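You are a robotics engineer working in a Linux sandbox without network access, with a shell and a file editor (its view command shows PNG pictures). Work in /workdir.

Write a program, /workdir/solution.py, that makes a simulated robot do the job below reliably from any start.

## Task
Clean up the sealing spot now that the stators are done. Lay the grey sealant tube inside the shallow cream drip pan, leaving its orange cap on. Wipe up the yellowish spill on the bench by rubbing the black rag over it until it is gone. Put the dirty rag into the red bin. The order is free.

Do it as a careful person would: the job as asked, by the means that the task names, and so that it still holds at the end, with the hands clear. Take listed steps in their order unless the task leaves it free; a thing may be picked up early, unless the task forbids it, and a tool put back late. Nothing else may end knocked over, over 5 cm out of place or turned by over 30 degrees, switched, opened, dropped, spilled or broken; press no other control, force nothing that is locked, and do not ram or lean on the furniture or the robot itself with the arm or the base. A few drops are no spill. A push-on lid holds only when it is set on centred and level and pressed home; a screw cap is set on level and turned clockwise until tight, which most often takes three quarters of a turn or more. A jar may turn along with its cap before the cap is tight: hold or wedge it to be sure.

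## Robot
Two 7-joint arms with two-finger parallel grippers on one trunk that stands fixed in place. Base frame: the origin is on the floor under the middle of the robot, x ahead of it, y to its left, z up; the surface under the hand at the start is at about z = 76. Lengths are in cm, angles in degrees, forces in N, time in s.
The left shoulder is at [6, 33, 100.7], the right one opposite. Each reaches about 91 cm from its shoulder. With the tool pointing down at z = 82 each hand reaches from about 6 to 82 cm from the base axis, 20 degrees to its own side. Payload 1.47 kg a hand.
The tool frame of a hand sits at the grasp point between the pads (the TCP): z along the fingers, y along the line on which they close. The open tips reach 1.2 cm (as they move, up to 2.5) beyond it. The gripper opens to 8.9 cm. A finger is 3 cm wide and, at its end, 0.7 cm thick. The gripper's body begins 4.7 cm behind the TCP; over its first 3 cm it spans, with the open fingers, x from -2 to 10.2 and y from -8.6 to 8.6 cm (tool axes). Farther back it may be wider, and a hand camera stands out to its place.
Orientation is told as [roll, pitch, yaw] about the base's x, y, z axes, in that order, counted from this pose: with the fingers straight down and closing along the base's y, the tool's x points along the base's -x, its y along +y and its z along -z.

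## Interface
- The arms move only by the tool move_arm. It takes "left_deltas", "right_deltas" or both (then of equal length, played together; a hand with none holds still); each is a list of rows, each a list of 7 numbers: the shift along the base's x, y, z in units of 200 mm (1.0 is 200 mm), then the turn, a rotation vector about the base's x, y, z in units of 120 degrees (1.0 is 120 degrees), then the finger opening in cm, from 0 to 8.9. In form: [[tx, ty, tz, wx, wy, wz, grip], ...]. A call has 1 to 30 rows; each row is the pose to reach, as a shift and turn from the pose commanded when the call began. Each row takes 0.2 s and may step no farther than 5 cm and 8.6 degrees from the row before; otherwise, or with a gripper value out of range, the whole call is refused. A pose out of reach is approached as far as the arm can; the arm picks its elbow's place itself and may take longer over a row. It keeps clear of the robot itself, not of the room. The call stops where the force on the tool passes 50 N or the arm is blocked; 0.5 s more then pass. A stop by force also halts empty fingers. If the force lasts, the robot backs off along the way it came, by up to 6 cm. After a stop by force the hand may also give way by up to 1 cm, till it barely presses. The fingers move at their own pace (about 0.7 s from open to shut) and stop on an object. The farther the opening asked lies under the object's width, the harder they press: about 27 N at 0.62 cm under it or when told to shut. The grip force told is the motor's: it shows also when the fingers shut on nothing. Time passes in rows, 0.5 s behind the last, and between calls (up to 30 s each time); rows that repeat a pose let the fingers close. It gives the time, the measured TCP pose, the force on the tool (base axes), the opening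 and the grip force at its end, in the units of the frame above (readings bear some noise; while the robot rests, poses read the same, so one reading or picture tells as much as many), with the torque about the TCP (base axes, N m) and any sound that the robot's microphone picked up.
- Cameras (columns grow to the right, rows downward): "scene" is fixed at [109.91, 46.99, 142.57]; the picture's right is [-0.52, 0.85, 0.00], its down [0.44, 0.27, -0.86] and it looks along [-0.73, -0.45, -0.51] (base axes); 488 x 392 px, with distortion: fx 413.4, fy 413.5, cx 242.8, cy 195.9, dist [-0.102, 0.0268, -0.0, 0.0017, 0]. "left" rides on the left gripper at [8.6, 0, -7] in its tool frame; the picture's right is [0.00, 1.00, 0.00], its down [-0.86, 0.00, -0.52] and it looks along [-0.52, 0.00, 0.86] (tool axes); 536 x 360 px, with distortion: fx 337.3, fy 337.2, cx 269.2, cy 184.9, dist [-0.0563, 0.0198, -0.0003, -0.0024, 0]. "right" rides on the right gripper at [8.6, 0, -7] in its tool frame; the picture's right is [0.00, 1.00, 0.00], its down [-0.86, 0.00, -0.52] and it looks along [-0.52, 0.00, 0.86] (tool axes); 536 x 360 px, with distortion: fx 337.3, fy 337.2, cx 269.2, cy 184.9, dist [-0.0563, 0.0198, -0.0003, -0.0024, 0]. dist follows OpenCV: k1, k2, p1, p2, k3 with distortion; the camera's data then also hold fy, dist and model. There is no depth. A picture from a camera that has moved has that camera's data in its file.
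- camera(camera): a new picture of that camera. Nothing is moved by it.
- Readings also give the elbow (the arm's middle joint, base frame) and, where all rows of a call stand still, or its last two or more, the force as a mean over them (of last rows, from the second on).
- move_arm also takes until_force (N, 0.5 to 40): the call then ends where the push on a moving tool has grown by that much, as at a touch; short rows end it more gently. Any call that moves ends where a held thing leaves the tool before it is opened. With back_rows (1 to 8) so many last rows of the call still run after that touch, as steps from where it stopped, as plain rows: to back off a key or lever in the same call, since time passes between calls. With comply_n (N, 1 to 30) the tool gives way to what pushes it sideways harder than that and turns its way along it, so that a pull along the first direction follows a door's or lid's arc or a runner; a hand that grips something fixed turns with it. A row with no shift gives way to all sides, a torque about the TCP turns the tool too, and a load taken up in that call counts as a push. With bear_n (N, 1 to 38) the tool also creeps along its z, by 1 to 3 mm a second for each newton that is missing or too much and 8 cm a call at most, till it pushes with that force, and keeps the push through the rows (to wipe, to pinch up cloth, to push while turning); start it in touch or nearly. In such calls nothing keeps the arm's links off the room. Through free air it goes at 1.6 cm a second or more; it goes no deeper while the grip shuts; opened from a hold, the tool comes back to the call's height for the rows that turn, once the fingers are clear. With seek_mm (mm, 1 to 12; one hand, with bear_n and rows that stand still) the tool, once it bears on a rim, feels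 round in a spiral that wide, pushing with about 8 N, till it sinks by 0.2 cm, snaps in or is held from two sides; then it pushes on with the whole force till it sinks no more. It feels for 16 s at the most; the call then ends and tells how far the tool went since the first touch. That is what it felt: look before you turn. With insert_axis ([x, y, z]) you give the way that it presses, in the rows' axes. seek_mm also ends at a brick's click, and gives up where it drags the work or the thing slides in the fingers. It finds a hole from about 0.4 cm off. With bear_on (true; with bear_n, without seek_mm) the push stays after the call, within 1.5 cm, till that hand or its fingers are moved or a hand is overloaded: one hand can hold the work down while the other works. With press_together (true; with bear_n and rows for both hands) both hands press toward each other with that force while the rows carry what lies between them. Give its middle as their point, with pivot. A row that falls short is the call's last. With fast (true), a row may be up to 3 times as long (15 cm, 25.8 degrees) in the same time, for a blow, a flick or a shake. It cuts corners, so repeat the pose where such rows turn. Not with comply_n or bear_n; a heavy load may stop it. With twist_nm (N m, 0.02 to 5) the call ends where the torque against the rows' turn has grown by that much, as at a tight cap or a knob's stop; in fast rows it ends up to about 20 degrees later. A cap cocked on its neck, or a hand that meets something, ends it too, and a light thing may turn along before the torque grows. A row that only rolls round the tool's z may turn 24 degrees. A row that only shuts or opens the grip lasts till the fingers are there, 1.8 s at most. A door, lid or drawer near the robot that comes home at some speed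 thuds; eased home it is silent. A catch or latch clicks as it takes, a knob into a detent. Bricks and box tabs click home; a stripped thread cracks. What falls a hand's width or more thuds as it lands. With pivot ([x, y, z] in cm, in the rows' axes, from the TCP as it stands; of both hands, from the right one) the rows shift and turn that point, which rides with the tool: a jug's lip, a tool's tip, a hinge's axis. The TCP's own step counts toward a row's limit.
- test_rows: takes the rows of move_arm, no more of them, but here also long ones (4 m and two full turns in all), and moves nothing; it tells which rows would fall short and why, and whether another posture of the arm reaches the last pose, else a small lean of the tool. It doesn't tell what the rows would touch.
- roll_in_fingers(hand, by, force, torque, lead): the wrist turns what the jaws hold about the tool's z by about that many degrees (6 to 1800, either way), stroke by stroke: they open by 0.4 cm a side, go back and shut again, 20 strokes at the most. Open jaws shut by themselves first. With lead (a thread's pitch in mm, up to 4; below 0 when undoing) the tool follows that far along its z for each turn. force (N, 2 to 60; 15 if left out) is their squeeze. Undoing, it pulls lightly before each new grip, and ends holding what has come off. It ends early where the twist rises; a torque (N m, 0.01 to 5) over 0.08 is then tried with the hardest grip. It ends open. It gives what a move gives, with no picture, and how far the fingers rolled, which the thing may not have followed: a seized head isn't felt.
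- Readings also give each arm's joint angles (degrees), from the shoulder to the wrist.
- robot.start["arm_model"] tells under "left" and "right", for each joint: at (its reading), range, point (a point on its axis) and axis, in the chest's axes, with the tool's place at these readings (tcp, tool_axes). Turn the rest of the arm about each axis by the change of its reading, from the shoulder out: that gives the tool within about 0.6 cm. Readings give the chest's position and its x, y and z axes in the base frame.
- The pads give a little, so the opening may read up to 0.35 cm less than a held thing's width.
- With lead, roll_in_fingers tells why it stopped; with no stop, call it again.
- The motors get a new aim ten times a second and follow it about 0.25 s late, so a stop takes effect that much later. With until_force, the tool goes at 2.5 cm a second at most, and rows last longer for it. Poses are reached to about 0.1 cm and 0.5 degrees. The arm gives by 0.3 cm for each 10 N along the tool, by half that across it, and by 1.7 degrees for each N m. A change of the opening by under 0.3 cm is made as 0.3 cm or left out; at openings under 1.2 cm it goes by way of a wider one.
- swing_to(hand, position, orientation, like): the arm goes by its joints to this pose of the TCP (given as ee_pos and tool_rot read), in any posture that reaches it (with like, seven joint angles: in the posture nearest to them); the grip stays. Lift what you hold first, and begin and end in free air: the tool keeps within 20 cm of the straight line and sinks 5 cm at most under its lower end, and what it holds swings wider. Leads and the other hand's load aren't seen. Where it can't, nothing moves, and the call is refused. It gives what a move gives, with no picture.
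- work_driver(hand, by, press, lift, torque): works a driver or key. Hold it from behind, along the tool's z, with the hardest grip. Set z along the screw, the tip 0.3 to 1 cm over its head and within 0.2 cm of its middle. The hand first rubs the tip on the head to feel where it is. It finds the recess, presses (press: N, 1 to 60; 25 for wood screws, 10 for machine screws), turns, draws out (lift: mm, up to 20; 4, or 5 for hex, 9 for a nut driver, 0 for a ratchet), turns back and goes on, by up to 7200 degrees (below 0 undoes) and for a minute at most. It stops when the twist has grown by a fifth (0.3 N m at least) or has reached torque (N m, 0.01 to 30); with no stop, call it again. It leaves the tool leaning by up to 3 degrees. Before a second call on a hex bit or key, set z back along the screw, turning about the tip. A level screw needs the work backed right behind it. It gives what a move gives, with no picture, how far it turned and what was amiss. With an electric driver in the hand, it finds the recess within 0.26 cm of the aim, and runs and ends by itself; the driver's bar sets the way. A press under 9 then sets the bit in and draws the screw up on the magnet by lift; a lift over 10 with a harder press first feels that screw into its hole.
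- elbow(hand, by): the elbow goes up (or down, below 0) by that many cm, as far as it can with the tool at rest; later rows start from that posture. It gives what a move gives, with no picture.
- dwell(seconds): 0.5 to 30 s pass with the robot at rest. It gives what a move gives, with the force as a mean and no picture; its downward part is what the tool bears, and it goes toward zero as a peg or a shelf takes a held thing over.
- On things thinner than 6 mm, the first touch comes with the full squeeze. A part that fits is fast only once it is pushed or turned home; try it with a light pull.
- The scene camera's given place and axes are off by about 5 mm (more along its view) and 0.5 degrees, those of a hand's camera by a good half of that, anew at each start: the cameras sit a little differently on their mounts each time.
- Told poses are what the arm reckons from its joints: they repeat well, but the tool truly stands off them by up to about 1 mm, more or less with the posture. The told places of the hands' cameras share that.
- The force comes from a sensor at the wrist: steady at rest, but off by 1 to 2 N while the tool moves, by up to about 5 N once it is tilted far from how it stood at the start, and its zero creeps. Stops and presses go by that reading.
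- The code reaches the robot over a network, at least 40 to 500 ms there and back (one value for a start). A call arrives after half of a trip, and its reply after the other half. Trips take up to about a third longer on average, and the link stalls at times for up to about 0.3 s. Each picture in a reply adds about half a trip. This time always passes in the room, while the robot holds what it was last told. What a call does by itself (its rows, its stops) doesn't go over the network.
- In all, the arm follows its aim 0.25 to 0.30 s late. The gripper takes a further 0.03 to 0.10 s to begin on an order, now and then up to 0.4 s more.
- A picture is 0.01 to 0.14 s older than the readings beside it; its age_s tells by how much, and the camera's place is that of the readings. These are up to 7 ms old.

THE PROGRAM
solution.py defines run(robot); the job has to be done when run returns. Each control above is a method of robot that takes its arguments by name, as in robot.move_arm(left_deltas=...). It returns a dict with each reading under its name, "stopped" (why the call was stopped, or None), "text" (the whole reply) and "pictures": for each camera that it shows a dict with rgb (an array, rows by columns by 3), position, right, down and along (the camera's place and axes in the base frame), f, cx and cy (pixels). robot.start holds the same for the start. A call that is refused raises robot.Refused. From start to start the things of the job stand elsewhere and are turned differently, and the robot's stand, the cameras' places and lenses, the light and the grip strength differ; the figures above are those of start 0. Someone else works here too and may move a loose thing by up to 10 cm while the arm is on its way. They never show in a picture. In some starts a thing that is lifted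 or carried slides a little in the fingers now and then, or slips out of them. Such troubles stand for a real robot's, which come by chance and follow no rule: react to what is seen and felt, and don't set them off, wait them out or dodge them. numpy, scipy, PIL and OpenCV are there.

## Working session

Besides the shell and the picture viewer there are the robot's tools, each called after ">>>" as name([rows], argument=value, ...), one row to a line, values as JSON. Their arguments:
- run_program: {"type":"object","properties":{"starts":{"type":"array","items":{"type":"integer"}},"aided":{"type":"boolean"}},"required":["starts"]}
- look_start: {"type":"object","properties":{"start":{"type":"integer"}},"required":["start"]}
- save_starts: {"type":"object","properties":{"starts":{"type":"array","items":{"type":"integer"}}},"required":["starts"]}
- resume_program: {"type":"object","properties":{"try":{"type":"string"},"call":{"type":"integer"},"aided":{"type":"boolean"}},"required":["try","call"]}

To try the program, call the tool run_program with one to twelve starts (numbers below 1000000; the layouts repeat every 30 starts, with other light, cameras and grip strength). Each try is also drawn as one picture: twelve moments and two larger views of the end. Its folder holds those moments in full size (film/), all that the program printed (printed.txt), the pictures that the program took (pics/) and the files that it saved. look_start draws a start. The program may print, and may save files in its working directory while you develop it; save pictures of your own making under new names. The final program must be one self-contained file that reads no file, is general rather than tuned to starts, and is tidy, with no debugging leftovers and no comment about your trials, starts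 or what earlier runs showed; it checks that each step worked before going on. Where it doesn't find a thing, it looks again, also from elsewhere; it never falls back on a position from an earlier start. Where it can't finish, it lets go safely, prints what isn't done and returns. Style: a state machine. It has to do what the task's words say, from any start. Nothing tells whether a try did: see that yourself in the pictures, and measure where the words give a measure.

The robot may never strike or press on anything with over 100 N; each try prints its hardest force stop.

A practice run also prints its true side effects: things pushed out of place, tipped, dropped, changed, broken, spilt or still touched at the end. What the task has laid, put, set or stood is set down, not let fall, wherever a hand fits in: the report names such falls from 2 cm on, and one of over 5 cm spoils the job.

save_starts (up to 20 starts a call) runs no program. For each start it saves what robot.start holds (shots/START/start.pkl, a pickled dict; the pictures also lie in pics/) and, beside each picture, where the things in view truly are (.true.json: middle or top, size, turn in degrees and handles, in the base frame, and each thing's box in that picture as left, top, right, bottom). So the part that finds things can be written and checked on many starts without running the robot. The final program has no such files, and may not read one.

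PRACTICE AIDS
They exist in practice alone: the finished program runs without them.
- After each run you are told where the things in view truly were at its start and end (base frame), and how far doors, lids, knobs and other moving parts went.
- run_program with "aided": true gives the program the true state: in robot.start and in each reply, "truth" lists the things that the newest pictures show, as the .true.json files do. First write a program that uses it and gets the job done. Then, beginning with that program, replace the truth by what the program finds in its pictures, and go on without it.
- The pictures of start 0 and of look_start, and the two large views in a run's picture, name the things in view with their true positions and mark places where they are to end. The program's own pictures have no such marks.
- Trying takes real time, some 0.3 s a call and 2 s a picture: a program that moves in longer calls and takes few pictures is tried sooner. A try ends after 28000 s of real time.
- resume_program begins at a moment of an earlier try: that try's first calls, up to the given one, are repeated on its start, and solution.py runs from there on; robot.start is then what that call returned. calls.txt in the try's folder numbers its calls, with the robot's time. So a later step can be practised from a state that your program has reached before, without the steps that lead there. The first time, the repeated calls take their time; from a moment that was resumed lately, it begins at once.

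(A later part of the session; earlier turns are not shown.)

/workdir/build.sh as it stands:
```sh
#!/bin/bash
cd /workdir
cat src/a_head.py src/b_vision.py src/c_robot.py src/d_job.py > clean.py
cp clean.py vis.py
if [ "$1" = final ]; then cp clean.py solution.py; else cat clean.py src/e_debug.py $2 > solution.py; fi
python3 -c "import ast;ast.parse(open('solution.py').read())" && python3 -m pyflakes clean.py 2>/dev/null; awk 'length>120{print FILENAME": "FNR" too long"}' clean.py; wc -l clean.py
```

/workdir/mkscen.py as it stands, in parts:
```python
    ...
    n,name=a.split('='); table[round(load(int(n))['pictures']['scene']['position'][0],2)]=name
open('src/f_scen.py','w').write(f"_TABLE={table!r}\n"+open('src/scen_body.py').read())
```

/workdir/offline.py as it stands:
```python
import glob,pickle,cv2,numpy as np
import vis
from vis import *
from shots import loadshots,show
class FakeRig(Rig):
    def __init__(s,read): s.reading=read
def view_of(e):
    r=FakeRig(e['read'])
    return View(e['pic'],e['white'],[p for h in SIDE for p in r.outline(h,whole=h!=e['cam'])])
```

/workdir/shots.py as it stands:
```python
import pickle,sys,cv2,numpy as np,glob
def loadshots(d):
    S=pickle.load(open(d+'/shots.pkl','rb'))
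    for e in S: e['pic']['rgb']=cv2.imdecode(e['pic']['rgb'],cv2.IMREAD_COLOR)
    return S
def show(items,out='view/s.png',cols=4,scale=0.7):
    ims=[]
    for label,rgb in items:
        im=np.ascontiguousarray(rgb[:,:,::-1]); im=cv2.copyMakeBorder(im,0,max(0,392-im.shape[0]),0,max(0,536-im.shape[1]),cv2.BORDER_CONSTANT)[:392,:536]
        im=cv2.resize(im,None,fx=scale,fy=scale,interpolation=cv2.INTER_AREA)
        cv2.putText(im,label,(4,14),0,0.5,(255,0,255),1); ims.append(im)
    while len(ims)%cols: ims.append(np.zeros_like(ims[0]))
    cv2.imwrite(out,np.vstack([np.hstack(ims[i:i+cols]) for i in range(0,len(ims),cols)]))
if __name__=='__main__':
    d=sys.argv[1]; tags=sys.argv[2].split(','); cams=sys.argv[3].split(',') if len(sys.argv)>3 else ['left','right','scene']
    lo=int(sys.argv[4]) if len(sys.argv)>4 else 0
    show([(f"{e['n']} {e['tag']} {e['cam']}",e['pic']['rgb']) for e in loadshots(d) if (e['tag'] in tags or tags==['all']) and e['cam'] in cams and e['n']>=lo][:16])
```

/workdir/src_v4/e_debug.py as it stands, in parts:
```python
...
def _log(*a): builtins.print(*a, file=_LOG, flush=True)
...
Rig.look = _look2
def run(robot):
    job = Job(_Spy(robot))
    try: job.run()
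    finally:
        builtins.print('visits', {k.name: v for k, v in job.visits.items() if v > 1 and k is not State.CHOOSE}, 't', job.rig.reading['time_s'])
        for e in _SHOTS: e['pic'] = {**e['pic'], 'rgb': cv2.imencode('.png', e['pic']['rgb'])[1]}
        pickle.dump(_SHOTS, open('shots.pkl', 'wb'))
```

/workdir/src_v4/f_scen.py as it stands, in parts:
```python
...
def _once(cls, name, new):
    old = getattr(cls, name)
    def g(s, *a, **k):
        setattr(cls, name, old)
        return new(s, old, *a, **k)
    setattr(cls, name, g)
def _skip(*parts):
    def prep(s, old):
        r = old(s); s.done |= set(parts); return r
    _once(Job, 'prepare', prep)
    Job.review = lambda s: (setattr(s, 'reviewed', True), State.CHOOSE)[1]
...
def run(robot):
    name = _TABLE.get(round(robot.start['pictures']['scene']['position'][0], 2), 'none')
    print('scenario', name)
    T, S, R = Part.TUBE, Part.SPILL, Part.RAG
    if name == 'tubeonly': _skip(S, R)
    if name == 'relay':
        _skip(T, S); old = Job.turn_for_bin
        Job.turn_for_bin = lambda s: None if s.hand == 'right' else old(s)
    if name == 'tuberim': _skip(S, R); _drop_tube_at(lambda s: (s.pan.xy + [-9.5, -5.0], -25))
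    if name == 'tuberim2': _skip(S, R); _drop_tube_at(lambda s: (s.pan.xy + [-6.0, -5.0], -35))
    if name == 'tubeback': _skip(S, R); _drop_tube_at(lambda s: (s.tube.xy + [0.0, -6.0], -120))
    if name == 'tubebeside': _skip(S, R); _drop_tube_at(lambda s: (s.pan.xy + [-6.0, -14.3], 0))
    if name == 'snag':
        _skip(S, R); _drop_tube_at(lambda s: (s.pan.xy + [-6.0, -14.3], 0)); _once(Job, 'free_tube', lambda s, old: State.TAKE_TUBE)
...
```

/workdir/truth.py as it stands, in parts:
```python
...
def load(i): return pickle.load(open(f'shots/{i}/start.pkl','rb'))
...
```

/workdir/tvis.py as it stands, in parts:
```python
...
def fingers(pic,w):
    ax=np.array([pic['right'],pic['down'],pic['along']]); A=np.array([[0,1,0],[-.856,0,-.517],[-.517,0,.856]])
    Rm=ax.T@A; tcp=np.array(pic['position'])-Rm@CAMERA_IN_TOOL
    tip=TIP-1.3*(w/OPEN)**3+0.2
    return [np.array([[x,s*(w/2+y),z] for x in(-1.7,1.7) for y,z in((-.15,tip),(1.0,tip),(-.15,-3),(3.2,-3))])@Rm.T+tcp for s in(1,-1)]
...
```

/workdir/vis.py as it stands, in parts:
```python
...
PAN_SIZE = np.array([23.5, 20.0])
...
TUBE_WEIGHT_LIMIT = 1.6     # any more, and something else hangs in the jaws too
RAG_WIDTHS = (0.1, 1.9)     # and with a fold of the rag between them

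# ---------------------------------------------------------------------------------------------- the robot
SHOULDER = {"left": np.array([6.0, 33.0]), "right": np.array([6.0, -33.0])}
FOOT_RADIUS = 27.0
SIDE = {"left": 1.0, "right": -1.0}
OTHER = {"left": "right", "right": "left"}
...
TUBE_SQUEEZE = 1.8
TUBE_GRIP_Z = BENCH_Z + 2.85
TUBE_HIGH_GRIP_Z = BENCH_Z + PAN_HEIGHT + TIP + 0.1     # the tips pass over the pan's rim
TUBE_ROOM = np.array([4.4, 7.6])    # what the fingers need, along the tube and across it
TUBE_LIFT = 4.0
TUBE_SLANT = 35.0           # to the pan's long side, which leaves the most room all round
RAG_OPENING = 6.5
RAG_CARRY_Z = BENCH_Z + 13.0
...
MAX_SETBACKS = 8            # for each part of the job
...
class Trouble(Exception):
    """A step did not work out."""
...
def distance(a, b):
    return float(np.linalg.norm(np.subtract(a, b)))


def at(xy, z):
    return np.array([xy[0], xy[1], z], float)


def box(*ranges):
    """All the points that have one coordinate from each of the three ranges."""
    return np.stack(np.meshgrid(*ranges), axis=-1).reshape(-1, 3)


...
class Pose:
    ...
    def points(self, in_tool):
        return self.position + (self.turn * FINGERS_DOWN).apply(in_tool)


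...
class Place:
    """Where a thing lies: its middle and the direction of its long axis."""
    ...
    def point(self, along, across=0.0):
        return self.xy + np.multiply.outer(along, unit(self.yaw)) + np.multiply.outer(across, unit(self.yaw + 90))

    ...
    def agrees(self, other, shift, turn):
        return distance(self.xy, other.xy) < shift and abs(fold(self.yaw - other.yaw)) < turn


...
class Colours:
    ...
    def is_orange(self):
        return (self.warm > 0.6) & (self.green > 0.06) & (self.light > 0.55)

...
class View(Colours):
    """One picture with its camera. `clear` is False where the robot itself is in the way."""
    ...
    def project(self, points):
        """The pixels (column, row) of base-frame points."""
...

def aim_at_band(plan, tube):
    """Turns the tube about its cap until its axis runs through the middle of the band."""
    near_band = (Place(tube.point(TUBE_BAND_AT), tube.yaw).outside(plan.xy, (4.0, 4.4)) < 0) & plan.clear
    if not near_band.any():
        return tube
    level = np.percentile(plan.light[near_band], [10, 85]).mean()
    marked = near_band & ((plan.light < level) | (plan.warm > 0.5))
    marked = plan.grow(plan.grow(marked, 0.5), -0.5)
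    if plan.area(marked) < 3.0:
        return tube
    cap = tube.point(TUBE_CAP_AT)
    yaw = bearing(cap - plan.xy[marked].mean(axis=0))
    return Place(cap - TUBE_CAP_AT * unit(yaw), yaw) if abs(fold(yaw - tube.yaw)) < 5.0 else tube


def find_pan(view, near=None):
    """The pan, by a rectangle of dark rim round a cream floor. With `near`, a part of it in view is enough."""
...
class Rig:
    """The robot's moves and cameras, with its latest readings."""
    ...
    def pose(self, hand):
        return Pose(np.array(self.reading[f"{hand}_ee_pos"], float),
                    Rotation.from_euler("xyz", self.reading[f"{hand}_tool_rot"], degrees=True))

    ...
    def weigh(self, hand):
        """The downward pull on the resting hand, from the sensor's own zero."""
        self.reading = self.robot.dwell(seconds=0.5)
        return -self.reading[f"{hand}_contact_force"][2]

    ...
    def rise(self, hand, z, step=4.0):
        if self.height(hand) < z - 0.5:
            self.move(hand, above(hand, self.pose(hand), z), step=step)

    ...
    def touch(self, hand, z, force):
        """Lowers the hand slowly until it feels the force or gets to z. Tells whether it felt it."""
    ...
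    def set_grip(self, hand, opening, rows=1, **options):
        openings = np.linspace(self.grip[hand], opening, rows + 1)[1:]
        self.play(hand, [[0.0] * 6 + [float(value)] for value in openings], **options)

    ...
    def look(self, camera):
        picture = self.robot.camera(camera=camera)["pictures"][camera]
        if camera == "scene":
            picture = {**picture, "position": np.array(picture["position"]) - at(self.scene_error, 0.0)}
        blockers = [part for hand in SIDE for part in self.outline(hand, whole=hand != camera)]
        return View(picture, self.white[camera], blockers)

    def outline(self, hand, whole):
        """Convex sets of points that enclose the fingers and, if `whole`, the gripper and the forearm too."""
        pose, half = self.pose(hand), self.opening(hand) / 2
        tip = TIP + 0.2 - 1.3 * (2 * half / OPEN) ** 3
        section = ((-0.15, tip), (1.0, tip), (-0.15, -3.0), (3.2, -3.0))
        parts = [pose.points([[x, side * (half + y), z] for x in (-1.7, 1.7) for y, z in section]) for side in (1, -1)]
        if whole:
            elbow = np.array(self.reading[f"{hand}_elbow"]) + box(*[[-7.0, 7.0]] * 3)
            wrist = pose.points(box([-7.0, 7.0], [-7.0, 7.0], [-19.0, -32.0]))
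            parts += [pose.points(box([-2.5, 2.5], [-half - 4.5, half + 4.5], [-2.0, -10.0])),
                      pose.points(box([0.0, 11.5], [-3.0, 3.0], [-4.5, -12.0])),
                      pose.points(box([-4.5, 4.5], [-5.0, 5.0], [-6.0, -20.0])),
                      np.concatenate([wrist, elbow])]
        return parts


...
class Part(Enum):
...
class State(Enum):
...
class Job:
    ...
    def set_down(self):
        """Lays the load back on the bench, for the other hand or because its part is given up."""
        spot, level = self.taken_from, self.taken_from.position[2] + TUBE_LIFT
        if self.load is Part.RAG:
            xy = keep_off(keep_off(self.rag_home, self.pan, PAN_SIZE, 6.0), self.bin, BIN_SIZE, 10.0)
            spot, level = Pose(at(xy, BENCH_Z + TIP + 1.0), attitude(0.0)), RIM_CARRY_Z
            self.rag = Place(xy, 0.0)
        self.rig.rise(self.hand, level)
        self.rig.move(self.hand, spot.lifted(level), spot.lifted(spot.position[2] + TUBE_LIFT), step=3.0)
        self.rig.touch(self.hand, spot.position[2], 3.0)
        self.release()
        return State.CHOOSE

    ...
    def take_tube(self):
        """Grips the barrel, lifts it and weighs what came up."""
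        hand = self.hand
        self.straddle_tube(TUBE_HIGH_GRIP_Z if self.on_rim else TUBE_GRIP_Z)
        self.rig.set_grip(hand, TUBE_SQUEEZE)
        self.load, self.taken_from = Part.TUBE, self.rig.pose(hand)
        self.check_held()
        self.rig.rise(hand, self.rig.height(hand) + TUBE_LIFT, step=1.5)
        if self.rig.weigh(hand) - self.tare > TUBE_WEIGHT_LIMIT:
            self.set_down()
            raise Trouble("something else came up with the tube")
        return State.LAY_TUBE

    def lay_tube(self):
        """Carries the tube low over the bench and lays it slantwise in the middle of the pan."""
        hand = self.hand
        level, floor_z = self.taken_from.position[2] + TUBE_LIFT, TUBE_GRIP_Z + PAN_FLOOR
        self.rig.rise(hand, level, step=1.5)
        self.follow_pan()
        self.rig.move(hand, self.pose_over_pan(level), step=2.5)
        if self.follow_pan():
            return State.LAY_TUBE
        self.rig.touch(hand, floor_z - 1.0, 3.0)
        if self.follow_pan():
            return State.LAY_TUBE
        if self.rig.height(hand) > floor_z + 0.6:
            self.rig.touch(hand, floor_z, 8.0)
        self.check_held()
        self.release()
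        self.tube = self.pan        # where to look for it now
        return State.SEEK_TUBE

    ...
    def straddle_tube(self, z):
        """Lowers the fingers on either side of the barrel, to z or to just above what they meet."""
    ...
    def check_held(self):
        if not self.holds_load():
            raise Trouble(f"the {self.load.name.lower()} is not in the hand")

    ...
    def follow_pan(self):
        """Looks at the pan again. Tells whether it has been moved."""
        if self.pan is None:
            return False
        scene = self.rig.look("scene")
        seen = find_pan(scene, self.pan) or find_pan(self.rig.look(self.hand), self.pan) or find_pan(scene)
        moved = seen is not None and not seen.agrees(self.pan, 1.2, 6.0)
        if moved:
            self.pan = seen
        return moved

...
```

View /workdir/view/s.png

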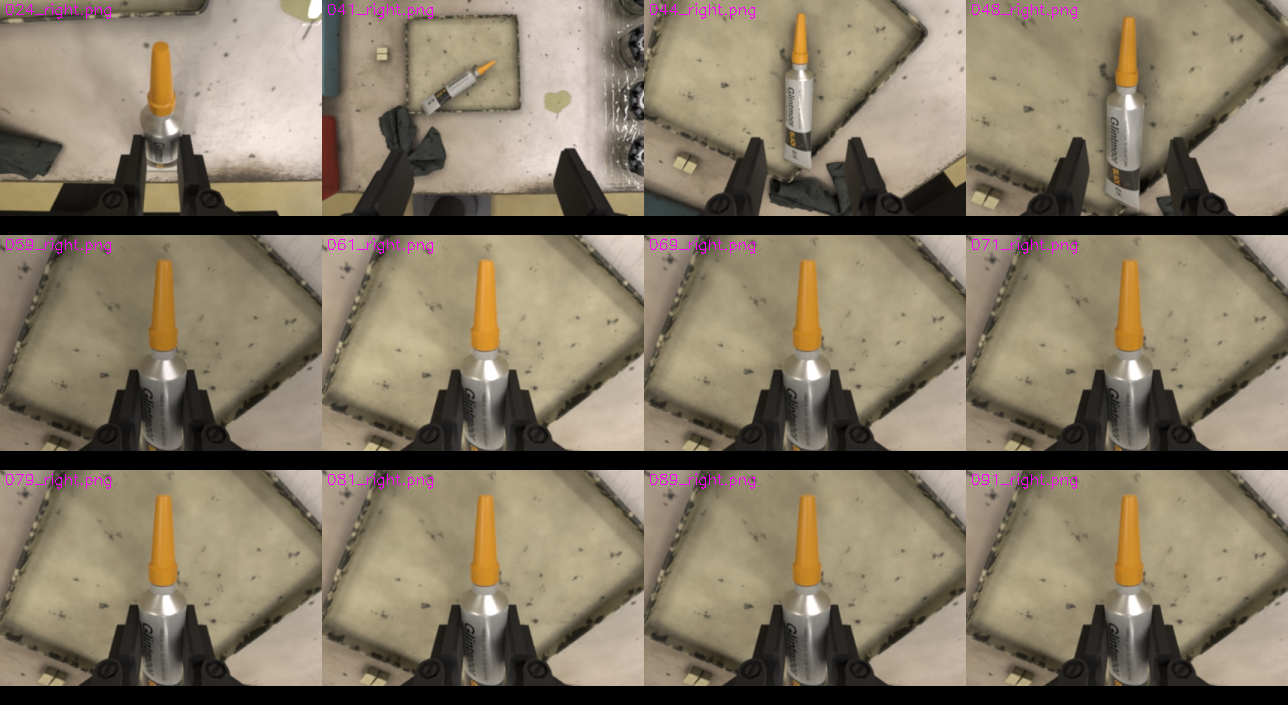

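```bash
cd /workdir && cp solution.py final_v4.py && ./build.sh dev
```

```text
1315 clean.py
```

>>> run_program(starts=[2003])

```text
start 2003: the program ran to its end; ended at 191 s after 105 calls; force stops 0; side effects: none; picture: runs/022_start2003/film.png
truly, at the start (base frame, cm): sealant tube middle [44.3, -23.0, 77.2], turned 0.0 degrees; drip pan middle [62.7, -14.0, 76.8], turned -89.0 degrees; rag middle [45.0, -3.1, 76.9], its own corners [[37.1, -2.0, 76.1], [38.3, -11.1, 76.6], [53.6, -2.2, 77.0], [51.6, 3.3, 76.0]], 59% lying open; reject bin middle [43.1, 23.9, 79.7], turned -87.0 degrees; test button middle [61.0, 17.0, 81.4], slid to -0.0 (shut 0.0, open 0.4); tester power switch middle [65.8, 22.0, 82.2], turned to -0.0 degrees (shut 0.0, open 50.0); grooved block middle [65.0, 3.0, 76.5], turned -90.0 degrees; tester lid middle [64.2, 31.5, 84.7], turned to -0.0 degrees (shut 0.0, open 95.0); contact pad middle [64.5, 31.5, 83.7], slid to -0.0 (shut 0.0, open 0.3); insulation tester middle [68.0, 26.0, 82.7], turned -90.0 degrees; nozzle cap middle [51.1, -23.0, 77.8], turned 0.0 degrees; solvent spray trigger middle [85.0, 7.1, 98.5], turned to -0.0 degrees (shut 0.0, open 20.0); sealed stator middle [44.0, -50.3, 80.2], turned 157.0 degrees; bare stator middle [43.8, -50.6, 77.4], turned -109.0 degrees; bare stator middle [55.0, -50.4, 80.2], turned -90.0 degrees
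truly, at the end (base frame, cm): sealant tube middle [62.3, -14.3, 77.5], turned -53.0 degrees; drip pan middle [62.7, -14.0, 76.8], turned -89.0 degrees; rag middle [44.3, 23.8, 77.6], its own corners [[40.1, 22.0, 76.6], [41.2, 17.8, 76.4], [47.8, 21.4, 76.4], [46.5, 29.9, 76.5]], 34% lying open; reject bin middle [43.1, 23.9, 79.7], turned -87.0 degrees; nozzle cap middle [66.4, -19.8, 78.1], turned -53.0 degrees; rubber stamp middle [41.0, 64.0, 79.9], turned -86.0 degrees; grooved block middle [65.0, 3.0, 76.5], turned -90.0 degrees; pad of batch slips middle [42.5, 49.0, 76.4], turned -86.0 degrees; parts brush middle [82.0, -10.0, 77.7], turned -82.0 degrees; solvent spray middle [85.5, 3.5, 89.5], turned -82.0 degrees; wash beaker middle [85.0, -23.0, 80.7], turned -90.0 degrees; ink pad middle [58.5, 61.5, 76.8], turned -90.0 degrees; test button middle [61.0, 17.0, 81.4], slid to -0.0 (shut 0.0, open 0.4); marker pen middle [57.0, 48.5, 76.9], turned -8.0 degrees
truly, parts that move: test button slides from 0 (shut) to 4 (open) mm: -0 at the start, -0 to -0 on the way, -0 at the end; tester power switch turns from 0 (shut) to 50 (open) degrees: -0 at the start, -0 to -0 on the way, -0 at the end; tester lid turns from 0 (shut) to 95 (open) degrees: -0 at the start, -0 to -0 on the way, -0 at the end; contact pad slides from 0 (shut) to 3 (open) mm: -0 at the start, -0 to -0 on the way, -0 at the end; solvent spray trigger turns from 0 (shut) to 20 (open) degrees: -0 at the start, -0 to -0 on the way, -0 at the end; tool drawer slides from 0 (shut) to 300 (open) mm: 0 at the start, 0 to 0 on the way, 0 at the end
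Done: laying the tube in the drip pan
Done: wiping up the spill
Done: putting the rag into the red bin
visits {'SEEK_TUBE': 2, 'SEEK_RAG': 2, 'WIPE': 3, 'CHECK_SPILL': 3} t 189.4
```

```bash
cd /workdir && cat > rep2003.py <<'E'
from offline import *
import json,sys
D='runs/021_start2003/pics/'
def pic(n):
    j=json.load(open(D+n+'.json')); j['rgb']=cv2.imread(D+n+'.png')[:,:,::-1].copy(); return j
S=loadshots('runs/022_start2003'); ref={e['n']:e for e in S}
white={e['cam']:e['white'] for e in S}
lay=[e for e in S if e['tag']=='lay_tube']
print([(e['n'],e['cam'],np.round(e['read']['right_ee_pos'],1),np.round(e['pic']['position'],1)) for e in lay])
pan=Place(np.array([62.7,-14.0]),-89.0); out=[]
for n,rd in (('023_scene',0),('024_right',0),('027_scene',-1),('028_scene',-1),('055_scene',-1),('058_scene',-1),('059_right',-1),('060_scene',-1),('061_right',-1),('064_scene',-1),('065_scene',-1),('068_scene',-1)):
    cam=n[4:]; p=pic(n); e=dict(pic=p,white=white[cam],cam=cam,read=[x for x in lay if x['read']['right_ee_pos'][2]>81][rd]['read'])
    v=view_of(e); a=find_pan(v,pan); print(n,a,np.round(p['position'],1))
    im=p['rgb'].copy(); im[~v.clear]=(im[~v.clear]*[1,0.6,0.6]).astype(np.uint8)
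    sg=np.array([[1,1],[1,-1],[-1,-1],[-1,1]])*PAN_SIZE/2
    if a: cv2.polylines(im,[v.project(np.c_[a.point(sg[:,0],sg[:,1]),np.full(4,77.4)]).astype(np.int32)],True,(0,255,0),1)
    out.append((n,im))
show(out[:8],cols=4,scale=0.62)
E
python3 rep2003.py 2>/dev/null
```

```text
[(20, 'scene', array([ 45.2, -23. ,  82.8]), array([-13.3, -47.2, 140. ])), (23, 'scene', array([ 62.8, -15. ,  82.8]), array([-13.3, -47.2, 140. ])), (25, 'scene', array([ 62.8, -15. ,  79.2]), array([-13.3, -47.2, 140. ]))]
023_scene Place(xy=array([ 61.95, -14.  ]), yaw=np.float64(-86.0)) [-13.3 -47.2 140. ]
024_right None [ 53.7 -23.1  91. ]
027_scene Place(xy=array([ 61.7 , -13.75]), yaw=np.float64(-87.0)) [-13.3 -47.2 140. ]
028_scene Place(xy=array([ 61.7 , -13.75]), yaw=np.float64(-87.0)) [-13.3 -47.2 140. ]
055_scene Place(xy=array([ 61.95, -13.75]), yaw=np.float64(-87.0)) [-13.3 -47.2 140. ]
058_scene None [-13.3 -47.2 140. ]
059_right Place(xy=array([ 62.7, -12.5]), yaw=np.float64(-81.0)) [ 68.1 -22.   89.7]
060_scene None [-13.3 -47.2 140. ]
061_right None [ 68.1 -22.   89.7]
064_scene Place(xy=array([ 61.95, -13.75]), yaw=np.float64(-87.0)) [-13.3 -47.2 140. ]
065_scene Place(xy=array([ 61.95, -13.75]), yaw=np.float64(-87.0)) [-13.3 -47.2 140. ]
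068_scene None [-13.3 -47.2 140. ]
```

View /workdir/view/s.png

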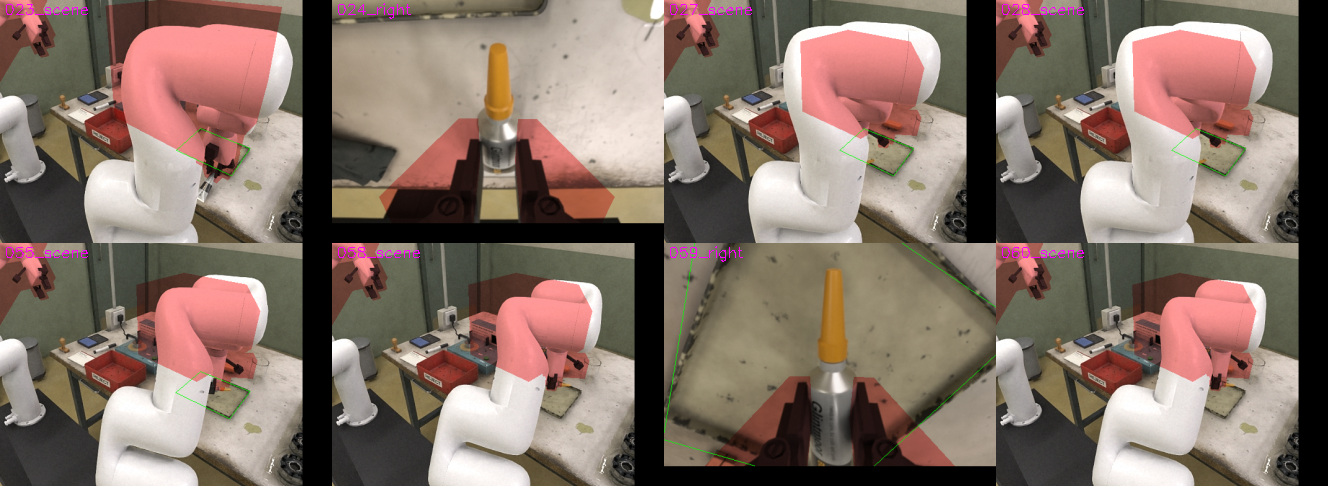

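```bash
cd /workdir && cp vis.py vis_old.py && python3 - <<'E'
p='src/c_robot.py'; s=open(p).read()
old='''            wrist = pose.points('''
new='''            shoulder = at(SHOULDER[hand], SHOULDER_Z) + box(*[[-7.0, 7.0]] * 3)
            wrist = pose.points('''
assert old in s; s=s.replace(old,new)
old='''                      np.concatenate([wrist, elbow])]'''
new='''                      np.concatenate([wrist, elbow]), np.concatenate([elbow, shoulder])]'''
assert old in s; s=s.replace(old,new)
s=s.replace("the gripper and the forearm too.","the gripper and the arm too.")
open(p,'w').write(s)
p='src/a_head.py'; s=open(p).read()
s=s.replace("FOOT_RADIUS = 27.0\n","SHOULDER_Z = 100.7\nFOOT_RADIUS = 27.0\n")
s=s.replace("RAG_WIDTHS = (0.1, 1.9)     # and with a fold of the rag between them\n","RAG_WIDTHS = (0.1, 1.9)     # openings with a fold of the rag between the jaws\n")
open(p,'w').write(s)

p='src/b_vision.py'; s=open(p).read()
old='''def aim_at_band(plan, tube):'''
new='''def cap_frame(view):
    """The edges of the box round the cap in a hand's view of the tube it holds, in focal lengths. NaN if hidden."""
    _, _, stats, _ = cv2.connectedComponentsWithStats(view.is_orange().astype(np.uint8))
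    left, top, width, height, area = max(stats[1:], key=lambda blob: blob[cv2.CC_STAT_AREA], default=np.zeros(5))
    focal = view.picture["f"]
    return np.array([left, top, left + width, top + height]) / focal if area > 0.01 * focal ** 2 else np.full(4, np.nan)


def aim_at_band(plan, tube):'''
s=s.replace(old,new)
open(p,'w').write(s)

p='src/d_job.py'; s=open(p).read()
old=s[s.index('        """Grips the barrel, lifts it and weighs what came up."""'):s.index("    def lay_tube(self):")]
new='''        """Grips the barrel and lifts it, then checks that it came up alone and has not slid in the fingers."""
        hand = self.hand
        self.straddle_tube(TUBE_HIGH_GRIP_Z if self.on_rim else TUBE_GRIP_Z)
        self.rig.set_grip(hand, TUBE_SQUEEZE)
        self.load, self.taken_from = Part.TUBE, self.rig.pose(hand)
        self.check_held()
        as_gripped = cap_frame(self.rig.look(hand))
        self.rig.rise(hand, self.rig.height(hand) + TUBE_LIFT, step=1.5)
        snagged = self.rig.weigh(hand) - self.tare > TUBE_WEIGHT_LIMIT
        slid = np.abs(cap_frame(self.rig.look(hand)) - as_gripped).max() > TUBE_SLIDE_LIMIT
        if snagged or (slid and self.setbacks[Part.TUBE] < MAX_SETBACKS / 2):
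            self.set_down()
            raise Trouble("something else came up with the tube" if snagged else "the tube slid in the fingers")
        return State.LAY_TUBE

'''
s=s.replace(old,new)
s=s.replace("self.rig.touch(self.hand, spot.position[2], 3.0)","self.rig.touch(self.hand, spot.position[2], 6.0)")
s=s.replace("not seen.agrees(self.pan, 1.2, 6.0)","not seen.agrees(self.pan, 2.2, 12.0)")
open(p,'w').write(s)
p='src/a_head.py'; s=open(p).read()
s=s.replace("TUBE_LIFT = 4.0\n","TUBE_LIFT = 4.0\nTUBE_SLIDE_LIMIT = 0.035    # of the cap in the hand's picture, in focal lengths\n")
open(p,'w').write(s)
E
./build.sh dev; cat > pancheck.py <<'E'
from offline import *
import vis, vis_old, re, collections
def vo(mod,e):
    r=mod.Rig.__new__(mod.Rig); r.reading=e['read']
    return mod.View(e['pic'],e['white'],[p for h in SIDE for p in r.outline(h,whole=h!=e['cam'])])
C=collections.Counter()
for d in sorted(glob.glob('runs/01[1-7]*')+glob.glob('runs/022*')):
    try: S=loadshots(d); L=open(d+'/log.txt').read()
    except Exception: continue
    m=re.findall(r'APPROACH_TUBE.*pan \(([-\d.]+),([-\d.]+),([-\d]+)\)',L) or re.findall(r'pan \(([-\d.]+),([-\d.]+),([-\d]+)\)',L)
    b=Place(np.array([float(m[0][0]),float(m[0][1])]),float(m[0][2]))
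    for e in [e for e in S if e['cam']=='scene' and e['tag'] in('approach_tube','lay_tube','wipe')][:5]:
        if e['pic']['position'][0]>45: continue
        r=[]
        for mod in (vis_old,vis):
            a=mod.find_pan(vo(mod,e),b); r.append('none' if a is None else 'ok' if a.agrees(b,2.2,8) else f'off{distance(a.xy,b.xy):.1f}')
        C[tuple(x[:3] for x in r)]+=1
        if r!=['ok','ok']: print(d,e['n'],e['tag'],r)
print(C)
E
timeout 560 python3 pancheck.py 2>/dev/null | tail -30
```

```text
1329 clean.py
runs/022_start2003 11 approach_tube ['none', 'none']
runs/022_start2003 20 lay_tube ['ok', 'none']
Counter({('ok', 'ok'): 3, ('non', 'non'): 1, ('ok', 'non'): 1})
```

```bash
cd /workdir && sed -i "/position'\]\[0\]>45/d" pancheck.py && timeout 500 python3 pancheck.py 2>/dev/null | tail -30; python3 rep2003.py 2>/dev/null | tail -12; python3 - <<'E' 2>/dev/null
exec(open('rep2003.py').read().split("lay=")[0])
for n in ('024_right','059_right','061_right','091_right'):
    print(n,np.round(cap_frame(View(pic(n),white['right'])),3))
E
```

```text
runs/012_start25 53 lay_tube ['none', 'none']
runs/012_start25 56 lay_tube ['none', 'none']
runs/012_start25 73 lay_tube ['none', 'none']
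runs/012_start25 80 lay_tube ['off17.4', 'off17.4']
runs/022_start2003 11 approach_tube ['none', 'none']
runs/022_start2003 20 lay_tube ['ok', 'none']
Counter({('ok', 'ok'): 199, ('non', 'non'): 4, ('off', 'off'): 1, ('ok', 'non'): 1})
023_scene None [-13.3 -47.2 140. ]
024_right None [ 53.7 -23.1  91. ]
027_scene Place(xy=array([ 62.2 , -13.75]), yaw=np.float64(-88.0)) [-13.3 -47.2 140. ]
028_scene Place(xy=array([ 62.2 , -13.75]), yaw=np.float64(-88.0)) [-13.3 -47.2 140. ]
055_scene Place(xy=array([ 61.95, -13.75]), yaw=np.float64(-86.0)) [-13.3 -47.2 140. ]
058_scene Place(xy=array([ 61.95, -13.75]), yaw=np.float64(-86.0)) [-13.3 -47.2 140. ]
059_right Place(xy=array([ 62.7, -12.5]), yaw=np.float64(-81.0)) [ 68.1 -22.   89.7]
060_scene Place(xy=array([ 61.95, -13.75]), yaw=np.float64(-86.0)) [-13.3 -47.2 140. ]
061_right None [ 68.1 -22.   89.7]
064_scene Place(xy=array([ 61.95, -13.75]), yaw=np.float64(-86.0)) [-13.3 -47.2 140. ]
065_scene Place(xy=array([ 61.95, -13.75]), yaw=np.float64(-86.0)) [-13.3 -47.2 140. ]
068_scene Place(xy=array([ 61.95, -13.75]), yaw=np.float64(-86.0)) [-13.3 -47.2 140. ]
024_right [0.729 0.208 0.866 0.575]
059_right [0.735 0.125 0.878 0.575]
061_right [0.735 0.125 0.878 0.575]
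091_right [0.735 0.125 0.875 0.572]
```

```bash
cd /workdir && grep -h "move_arm r 1 " runs/022_start2003/log.txt | head -2 | cut -c1-150; python3 - <<'E'
p='src/scen_body.py'; s=open(p).read()
s=s.replace("    if name == 'relay':","""    if name.startswith('swivel'):
        _skip(S, R)
        def take(s, old):
            def w(rig, old_, hand):
                rig.set_grip(hand, float(name[6:])); rig.set_grip(hand, TUBE_SQUEEZE); return old_(rig, hand)
            _once(Rig, 'weigh', w); return old(s)
        _once(Job, 'take_tube', take)
    if name == 'relay':""")
open(p,'w').write(s)
p='src/e_debug.py'; s=open(p).read()
if '_cf' not in s:
    s=s.replace("def run(robot):","_cf = cap_frame\ndef cap_frame(v):\n    r = _cf(v); _log('    capframe', np.round(r, 3)); return r\ndef run(robot):",1)
open(p,'w').write(s)
E
python3 mkscen.py 37=swivel2.5 38=swivel2.7 39=tuberim2 40=tubeback && ./build.sh dev src/f_scen.py
```

```text
    15 move_arm r 1  t 21.7 [45.2, -23.1, 82.0] [0, 0, 179] F [0.0, -0.1, -0.4] w 5.21 0.1 j [28, 2, -14, 142, 2, 36, 14]  
    17 move_arm r 1  t 25.4 [45.2, -23.0, 78.8] [0, 0, 179] F [-0.1, -0.2, 0.5] w 2.76 24.2 j [28, 7, -14, 143, 4, 30, 12]  
1329 clean.py
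```

>>> run_program(starts=[37,38,39,40], aided=true)

```text
start 37: the program ran to its end; ended at 37 s after 35 calls; force stops 0; side effects: none; picture: runs/023_start37/film.png
truly, at the start (base frame, cm): sealant tube middle [39.3, -23.0, 77.2], turned 0.0 degrees; drip pan middle [57.7, -14.0, 76.8], turned -89.0 degrees; rag middle [40.0, -3.1, 76.9], its own corners [[32.1, -2.0, 76.1], [33.3, -11.1, 76.6], [48.6, -2.2, 77.0], [46.6, 3.3, 76.0]], 59% lying open; reject bin middle [38.7, 27.3, 79.7], turned -105.0 degrees; nozzle cap middle [46.1, -23.0, 77.8], turned 0.0 degrees; test button middle [56.0, 17.0, 81.4], slid to -0.0 (shut 0.0, open 0.4); tester power switch middle [60.8, 22.0, 82.2], turned to -0.0 degrees (shut 0.0, open 50.0); sealed stator middle [39.0, -50.2, 80.2], turned 157.0 degrees; grooved block middle [60.0, 3.0, 76.5], turned -90.0 degrees; tester lid middle [59.2, 31.5, 84.7], turned to -0.0 degrees (shut 0.0, open 95.0); bare stator middle [50.0, -50.4, 80.2], turned -90.0 degrees; contact pad middle [59.5, 31.5, 83.7], slid to -0.0 (shut 0.0, open 0.3); bare stator middle [38.8, -50.6, 77.4], turned -109.0 degrees; bare stator middle [49.8, -50.6, 77.4], turned -58.0 degrees; insulation tester middle [63.0, 26.0, 82.7], turned -90.0 degrees; solvent spray trigger middle [80.0, 7.1, 98.5], turned to -0.0 degrees (shut 0.0, open 20.0)
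truly, at the end (base frame, cm): sealant tube middle [57.6, -13.7, 77.5], turned -52.0 degrees; drip pan middle [57.7, -14.0, 76.8], turned -89.0 degrees; rag middle [40.0, -3.1, 76.9], its own corners [[32.1, -2.0, 76.1], [33.3, -11.1, 76.6], [48.6, -2.2, 77.0], [46.6, 3.3, 76.0]], 59% lying open; reject bin middle [38.7, 27.3, 79.7], turned -105.0 degrees; nozzle cap middle [61.8, -19.1, 78.1], turned -52.0 degrees; rubber stamp middle [36.0, 64.0, 79.9], turned -86.0 degrees; solvent spray trigger middle [80.0, 7.1, 98.5], turned to -0.0 degrees (shut 0.0, open 20.0); grooved block middle [60.0, 3.0, 76.5], turned -90.0 degrees; pad of batch slips middle [37.5, 49.0, 76.4], turned -86.0 degrees; ink pad middle [53.5, 61.5, 76.8], turned -90.0 degrees; parts brush middle [77.0, -10.0, 77.7], turned -82.0 degrees; solvent spray middle [80.5, 3.5, 89.5], turned -82.0 degrees; wash beaker middle [80.0, -23.0, 80.7], turned -90.0 degrees; marker pen middle [52.0, 48.5, 76.9], turned -8.0 degrees; test button middle [56.0, 17.0, 81.4], slid to -0.0 (shut 0.0, open 0.4); tester power switch middle [60.8, 22.0, 82.2], turned to -0.0 degrees (shut 0.0, open 50.0)
truly, parts that move: test button slides from 0 (shut) to 4 (open) mm: -0 at the start, -0 to -0 on the way, -0 at the end; tester power switch turns from 0 (shut) to 50 (open) degrees: -0 at the start, -0 to -0 on the way, -0 at the end; tester lid turns from 0 (shut) to 95 (open) degrees: -0 at the start, -0 to -0 on the way, -0 at the end; contact pad slides from 0 (shut) to 3 (open) mm: -0 at the start, -0 to -0 on the way, -0 at the end; solvent spray trigger turns from 0 (shut) to 20 (open) degrees: -0 at the start, -0 to -0 on the way, -0 at the end
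scenario swivel2.5
Done: laying the tube in the drip pan
Done: wiping up the spill
Done: putting the rag into the red bin
visits {'SEEK_TUBE': 2} t 36.6

start 38: the program ran to its end; ended at 84 s after 86 calls; force stops 0; side effects: none; picture: runs/023_start38/film.png
truly, at the start (base frame, cm): sealant tube middle [44.3, -13.0, 77.2], turned 0.0 degrees; drip pan middle [62.7, -4.0, 76.8], turned -89.0 degrees; rag middle [45.0, 6.9, 76.9], its own corners [[37.1, 8.0, 76.1], [38.3, -1.1, 76.6], [53.6, 7.8, 77.0], [51.6, 13.3, 76.0]], 59% lying open; reject bin middle [46.1, 26.1, 79.7], turned -91.0 degrees; nozzle cap middle [51.1, -13.0, 77.8], turned 0.0 degrees; sealed stator middle [44.0, -40.3, 80.2], turned 157.0 degrees; test button middle [61.0, 27.0, 81.4], slid to -0.0 (shut 0.0, open 0.4); bare stator middle [43.8, -40.6, 77.4], turned -109.0 degrees; bare stator middle [55.0, -40.4, 80.2], turned -90.0 degrees; tester power switch middle [65.8, 32.0, 82.2], turned to -0.0 degrees (shut 0.0, open 50.0); grooved block middle [65.0, 13.0, 76.5], turned -90.0 degrees; bare stator middle [54.8, -40.6, 77.4], turned -58.0 degrees; tester lid middle [64.2, 41.5, 84.7], turned to -0.0 degrees (shut 0.0, open 95.0); contact pad middle [64.5, 41.5, 83.7], slid to -0.0 (shut 0.0, open 0.3); bare stator middle [66.0, -40.5, 80.2], turned 160.0 degrees; sealed stator middle [44.0, -52.5, 80.2], turned -62.0 degrees
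truly, at the end (base frame, cm): sealant tube middle [62.8, -3.6, 77.5], turned -53.0 degrees; drip pan middle [62.8, -4.0, 76.8], turned -88.0 degrees; rag middle [45.0, 6.9, 76.9], its own corners [[37.1, 8.0, 76.1], [38.3, -1.1, 76.6], [53.6, 7.8, 77.0], [51.6, 13.3, 76.0]], 59% lying open; reject bin middle [46.1, 26.1, 79.7], turned -91.0 degrees; nozzle cap middle [67.0, -9.1, 78.1], turned -53.0 degrees; pad of batch slips middle [42.5, 59.0, 76.4], turned -86.0 degrees; grooved block middle [65.0, 13.0, 76.5], turned -90.0 degrees; parts brush middle [82.0, 0.0, 77.7], turned -82.0 degrees; solvent spray middle [85.5, 13.5, 89.5], turned -82.0 degrees; wash beaker middle [85.0, -13.0, 80.7], turned -90.0 degrees; test button middle [61.0, 27.0, 81.4], slid to -0.0 (shut 0.0, open 0.4); tester lid middle [64.2, 41.5, 84.7], turned to -0.0 degrees (shut 0.0, open 95.0); contact pad middle [64.5, 41.5, 83.7], slid to -0.0 (shut 0.0, open 0.3); tester power switch middle [65.8, 32.0, 82.2], turned to -0.0 degrees (shut 0.0, open 50.0)
truly, parts that move: test button slides from 0 (shut) to 4 (open) mm: -0 at the start, -0 to -0 on the way, -0 at the end; tester power switch turns from 0 (shut) to 50 (open) degrees: -0 at the start, -0 to -0 on the way, -0 at the end; tester lid turns from 0 (shut) to 95 (open) degrees: -0 at the start, -0 to -0 on the way, -0 at the end; contact pad slides from 0 (shut) to 3 (open) mm: -0 at the start, -0 to -0 on the way, -0 at the end
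scenario swivel2.7
TAKE_TUBE: the tube slid in the fingers
TAKE_TUBE: stopped in row 1 (right hand): the held thing left the tool; the commanded pose is now the measured one
Done: laying the tube in the drip pan
Done: wiping up the spill
Done: putting the rag into the red bin
visits {'SEEK_TUBE': 4, 'APPROACH_TUBE': 3, 'TAKE_TUBE': 3, 'RECOVER': 2} t 83.5

start 39: the program ran to its end; ended at 74 s after 60 calls; force stops 0; side effects: rag was laid on the spill, not wiped over it; picture: runs/023_start39/film.png
truly, at the start (base frame, cm): sealant tube middle [39.3, -23.0, 77.2], turned 0.0 degrees; drip pan middle [57.7, -14.0, 76.8], turned -89.0 degrees; rag middle [40.0, -3.1, 76.9], its own corners [[32.1, -2.0, 76.1], [33.3, -11.1, 76.6], [48.6, -2.2, 77.0], [46.6, 3.3, 76.0]], 59% lying open; reject bin middle [38.7, 17.6, 79.7], turned 94.0 degrees; sealed stator middle [39.0, -50.2, 80.2], turned 157.0 degrees; bare stator middle [50.0, -50.4, 80.2], turned -90.0 degrees; bare stator middle [38.8, -50.6, 77.4], turned -109.0 degrees; bare stator middle [49.8, -50.6, 77.4], turned -58.0 degrees; nozzle cap middle [46.1, -23.0, 77.8], turned 0.0 degrees; bare stator middle [61.0, -50.5, 80.2], turned 160.0 degrees; sealed stator middle [39.0, -62.5, 80.2], turned -62.0 degrees; test button middle [56.0, 17.0, 81.4], slid to -0.0 (shut 0.0, open 0.4); sealed stator middle [49.9, -62.4, 80.2], turned -28.0 degrees; bare stator middle [60.8, -50.5, 77.4], turned -7.0 degrees; bare stator middle [38.8, -62.6, 77.4], turned 28.0 degrees; upper stator tray middle [55.4, -62.5, 80.5], turned -90.0 degrees
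truly, at the end (base frame, cm): sealant tube middle [57.5, -13.7, 77.5], turned -55.0 degrees; drip pan middle [58.3, -13.4, 76.8], turned -88.0 degrees; rag middle [40.2, -3.1, 76.9], its own corners [[32.1, -2.0, 76.1], [33.2, -11.2, 76.6], [49.0, -1.6, 77.0], [46.7, 3.3, 76.0]], 62% lying open; reject bin middle [38.7, 17.6, 79.7], turned 94.0 degrees; nozzle cap middle [61.5, -19.3, 78.1], turned -55.0 degrees; rubber stamp middle [36.0, 64.0, 79.9], turned -86.0 degrees; solvent spray trigger middle [80.0, 7.1, 98.5], turned to -0.0 degrees (shut 0.0, open 20.0); grooved block middle [60.0, 3.0, 76.5], turned -90.0 degrees; pad of batch slips middle [37.5, 49.0, 76.4], turned -86.0 degrees; ink pad middle [53.5, 61.5, 76.8], turned -90.0 degrees; parts brush middle [77.0, -10.0, 77.7], turned -82.0 degrees; solvent spray middle [80.5, 3.5, 89.5], turned -82.0 degrees; wash beaker middle [80.0, -23.0, 80.7], turned -90.0 degrees; marker pen middle [52.0, 48.5, 76.9], turned -8.0 degrees; test button middle [56.0, 17.0, 81.4], slid to -0.0 (shut 0.0, open 0.4); tester power switch middle [60.8, 22.0, 82.2], turned to -0.0 degrees (shut 0.0, open 50.0)
truly, parts that move: test button slides from 0 (shut) to 4 (open) mm: -0 at the start, -0 to -0 on the way, -0 at the end; solvent spray trigger turns from 0 (shut) to 20 (open) degrees: -0 at the start, -0 to -0 on the way, -0 at the end; tester power switch turns from 0 (shut) to 50 (open) degrees: -0 at the start, -0 to -0 on the way, -0 at the end
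scenario tuberim2
LAY_TUBE: injected slip
Done: laying the tube in the drip pan
Done: wiping up the spill
Done: putting the rag into the red bin
visits {'SEEK_TUBE': 3, 'APPROACH_TUBE': 2, 'TAKE_TUBE': 2, 'LAY_TUBE': 2} t 72.6

start 40: the program ran to its end; ended at 77 s after 69 calls; force stops 0; side effects: none; picture: runs/023_start40/film.png
truly, at the start (base frame, cm): sealant tube middle [39.3, -18.0, 77.2], turned 0.0 degrees; drip pan middle [57.7, -9.0, 76.8], turned -89.0 degrees; rag middle [40.0, 1.9, 76.9], its own corners [[32.1, 3.0, 76.1], [33.3, -6.1, 76.6], [48.6, 2.8, 77.0], [46.6, 8.3, 76.0]], 59% lying open; reject bin middle [38.6, 27.8, 79.7], turned -105.0 degrees; nozzle cap middle [46.1, -18.0, 77.8], turned 0.0 degrees; sealed stator middle [39.0, -45.2, 80.2], turned 157.0 degrees; bare stator middle [50.0, -45.4, 80.2], turned -90.0 degrees; bare stator middle [38.8, -45.6, 77.4], turned -109.0 degrees; bare stator middle [49.8, -45.6, 77.4], turned -58.0 degrees; test button middle [56.0, 22.0, 81.4], slid to -0.0 (shut 0.0, open 0.4); bare stator middle [61.0, -45.5, 80.2], turned 160.0 degrees; grooved block middle [60.0, 8.0, 76.5], turned -90.0 degrees; tester power switch middle [60.8, 27.0, 82.2], turned to -0.0 degrees (shut 0.0, open 50.0); sealed stator middle [39.0, -57.5, 80.2], turned -62.0 degrees; bare stator middle [60.8, -45.5, 77.4], turned -7.0 degrees; solvent spray trigger middle [80.0, 12.1, 98.5], turned to -0.0 degrees (shut 0.0, open 20.0)
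truly, at the end (base frame, cm): sealant tube middle [57.5, -8.6, 77.5], turned 127.0 degrees; drip pan middle [57.7, -9.0, 76.8], turned -89.0 degrees; rag middle [40.0, 1.9, 76.9], its own corners [[32.1, 3.0, 76.1], [33.3, -6.1, 76.6], [48.6, 2.8, 77.0], [46.6, 8.3, 76.0]], 59% lying open; reject bin middle [38.6, 27.8, 79.7], turned -105.0 degrees; nozzle cap middle [53.3, -3.1, 78.1], turned 127.0 degrees; pad of batch slips middle [37.5, 54.0, 76.4], turned -86.0 degrees; solvent spray trigger middle [80.0, 12.1, 98.5], turned to -0.0 degrees (shut 0.0, open 20.0); grooved block middle [60.0, 8.0, 76.5], turned -90.0 degrees; parts brush middle [77.0, -5.0, 77.7], turned -82.0 degrees; marker pen middle [52.0, 53.5, 76.9], turned -8.0 degrees; solvent spray middle [80.5, 8.5, 89.5], turned -82.0 degrees; wash beaker middle [80.0, -18.0, 80.7], turned -90.0 degrees; test button middle [56.0, 22.0, 81.4], slid to -0.0 (shut 0.0, open 0.4); tester lid middle [59.2, 36.5, 84.7], turned to -0.0 degrees (shut 0.0, open 95.0); contact pad middle [59.5, 36.5, 83.7], slid to -0.0 (shut 0.0, open 0.3); tester power switch middle [60.8, 27.0, 82.2], turned to -0.0 degrees (shut 0.0, open 50.0)
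truly, parts that move: test button slides from 0 (shut) to 4 (open) mm: -0 at the start, -0 to -0 on the way, -0 at the end; tester power switch turns from 0 (shut) to 50 (open) degrees: -0 at the start, -0 to -0 on the way, -0 at the end; solvent spray trigger turns from 0 (shut) to 20 (open) degrees: -0 at the start, -0 to -0 on the way, -0 at the end; tester lid turns from 0 (shut) to 95 (open) degrees: -0 at the start, -0 to -0 on the way, -0 at the end; contact pad slides from 0 (shut) to 3 (open) mm: -0 at the start, -0 to -0 on the way, -0 at the end
scenario tubeback
LAY_TUBE: injected slip
Done: laying the tube in the drip pan
Done: wiping up the spill
Done: putting the rag into the red bin
visits {'SEEK_TUBE': 3, 'APPROACH_TUBE': 2, 'TAKE_TUBE': 2, 'LAY_TUBE': 2} t 76.0
```

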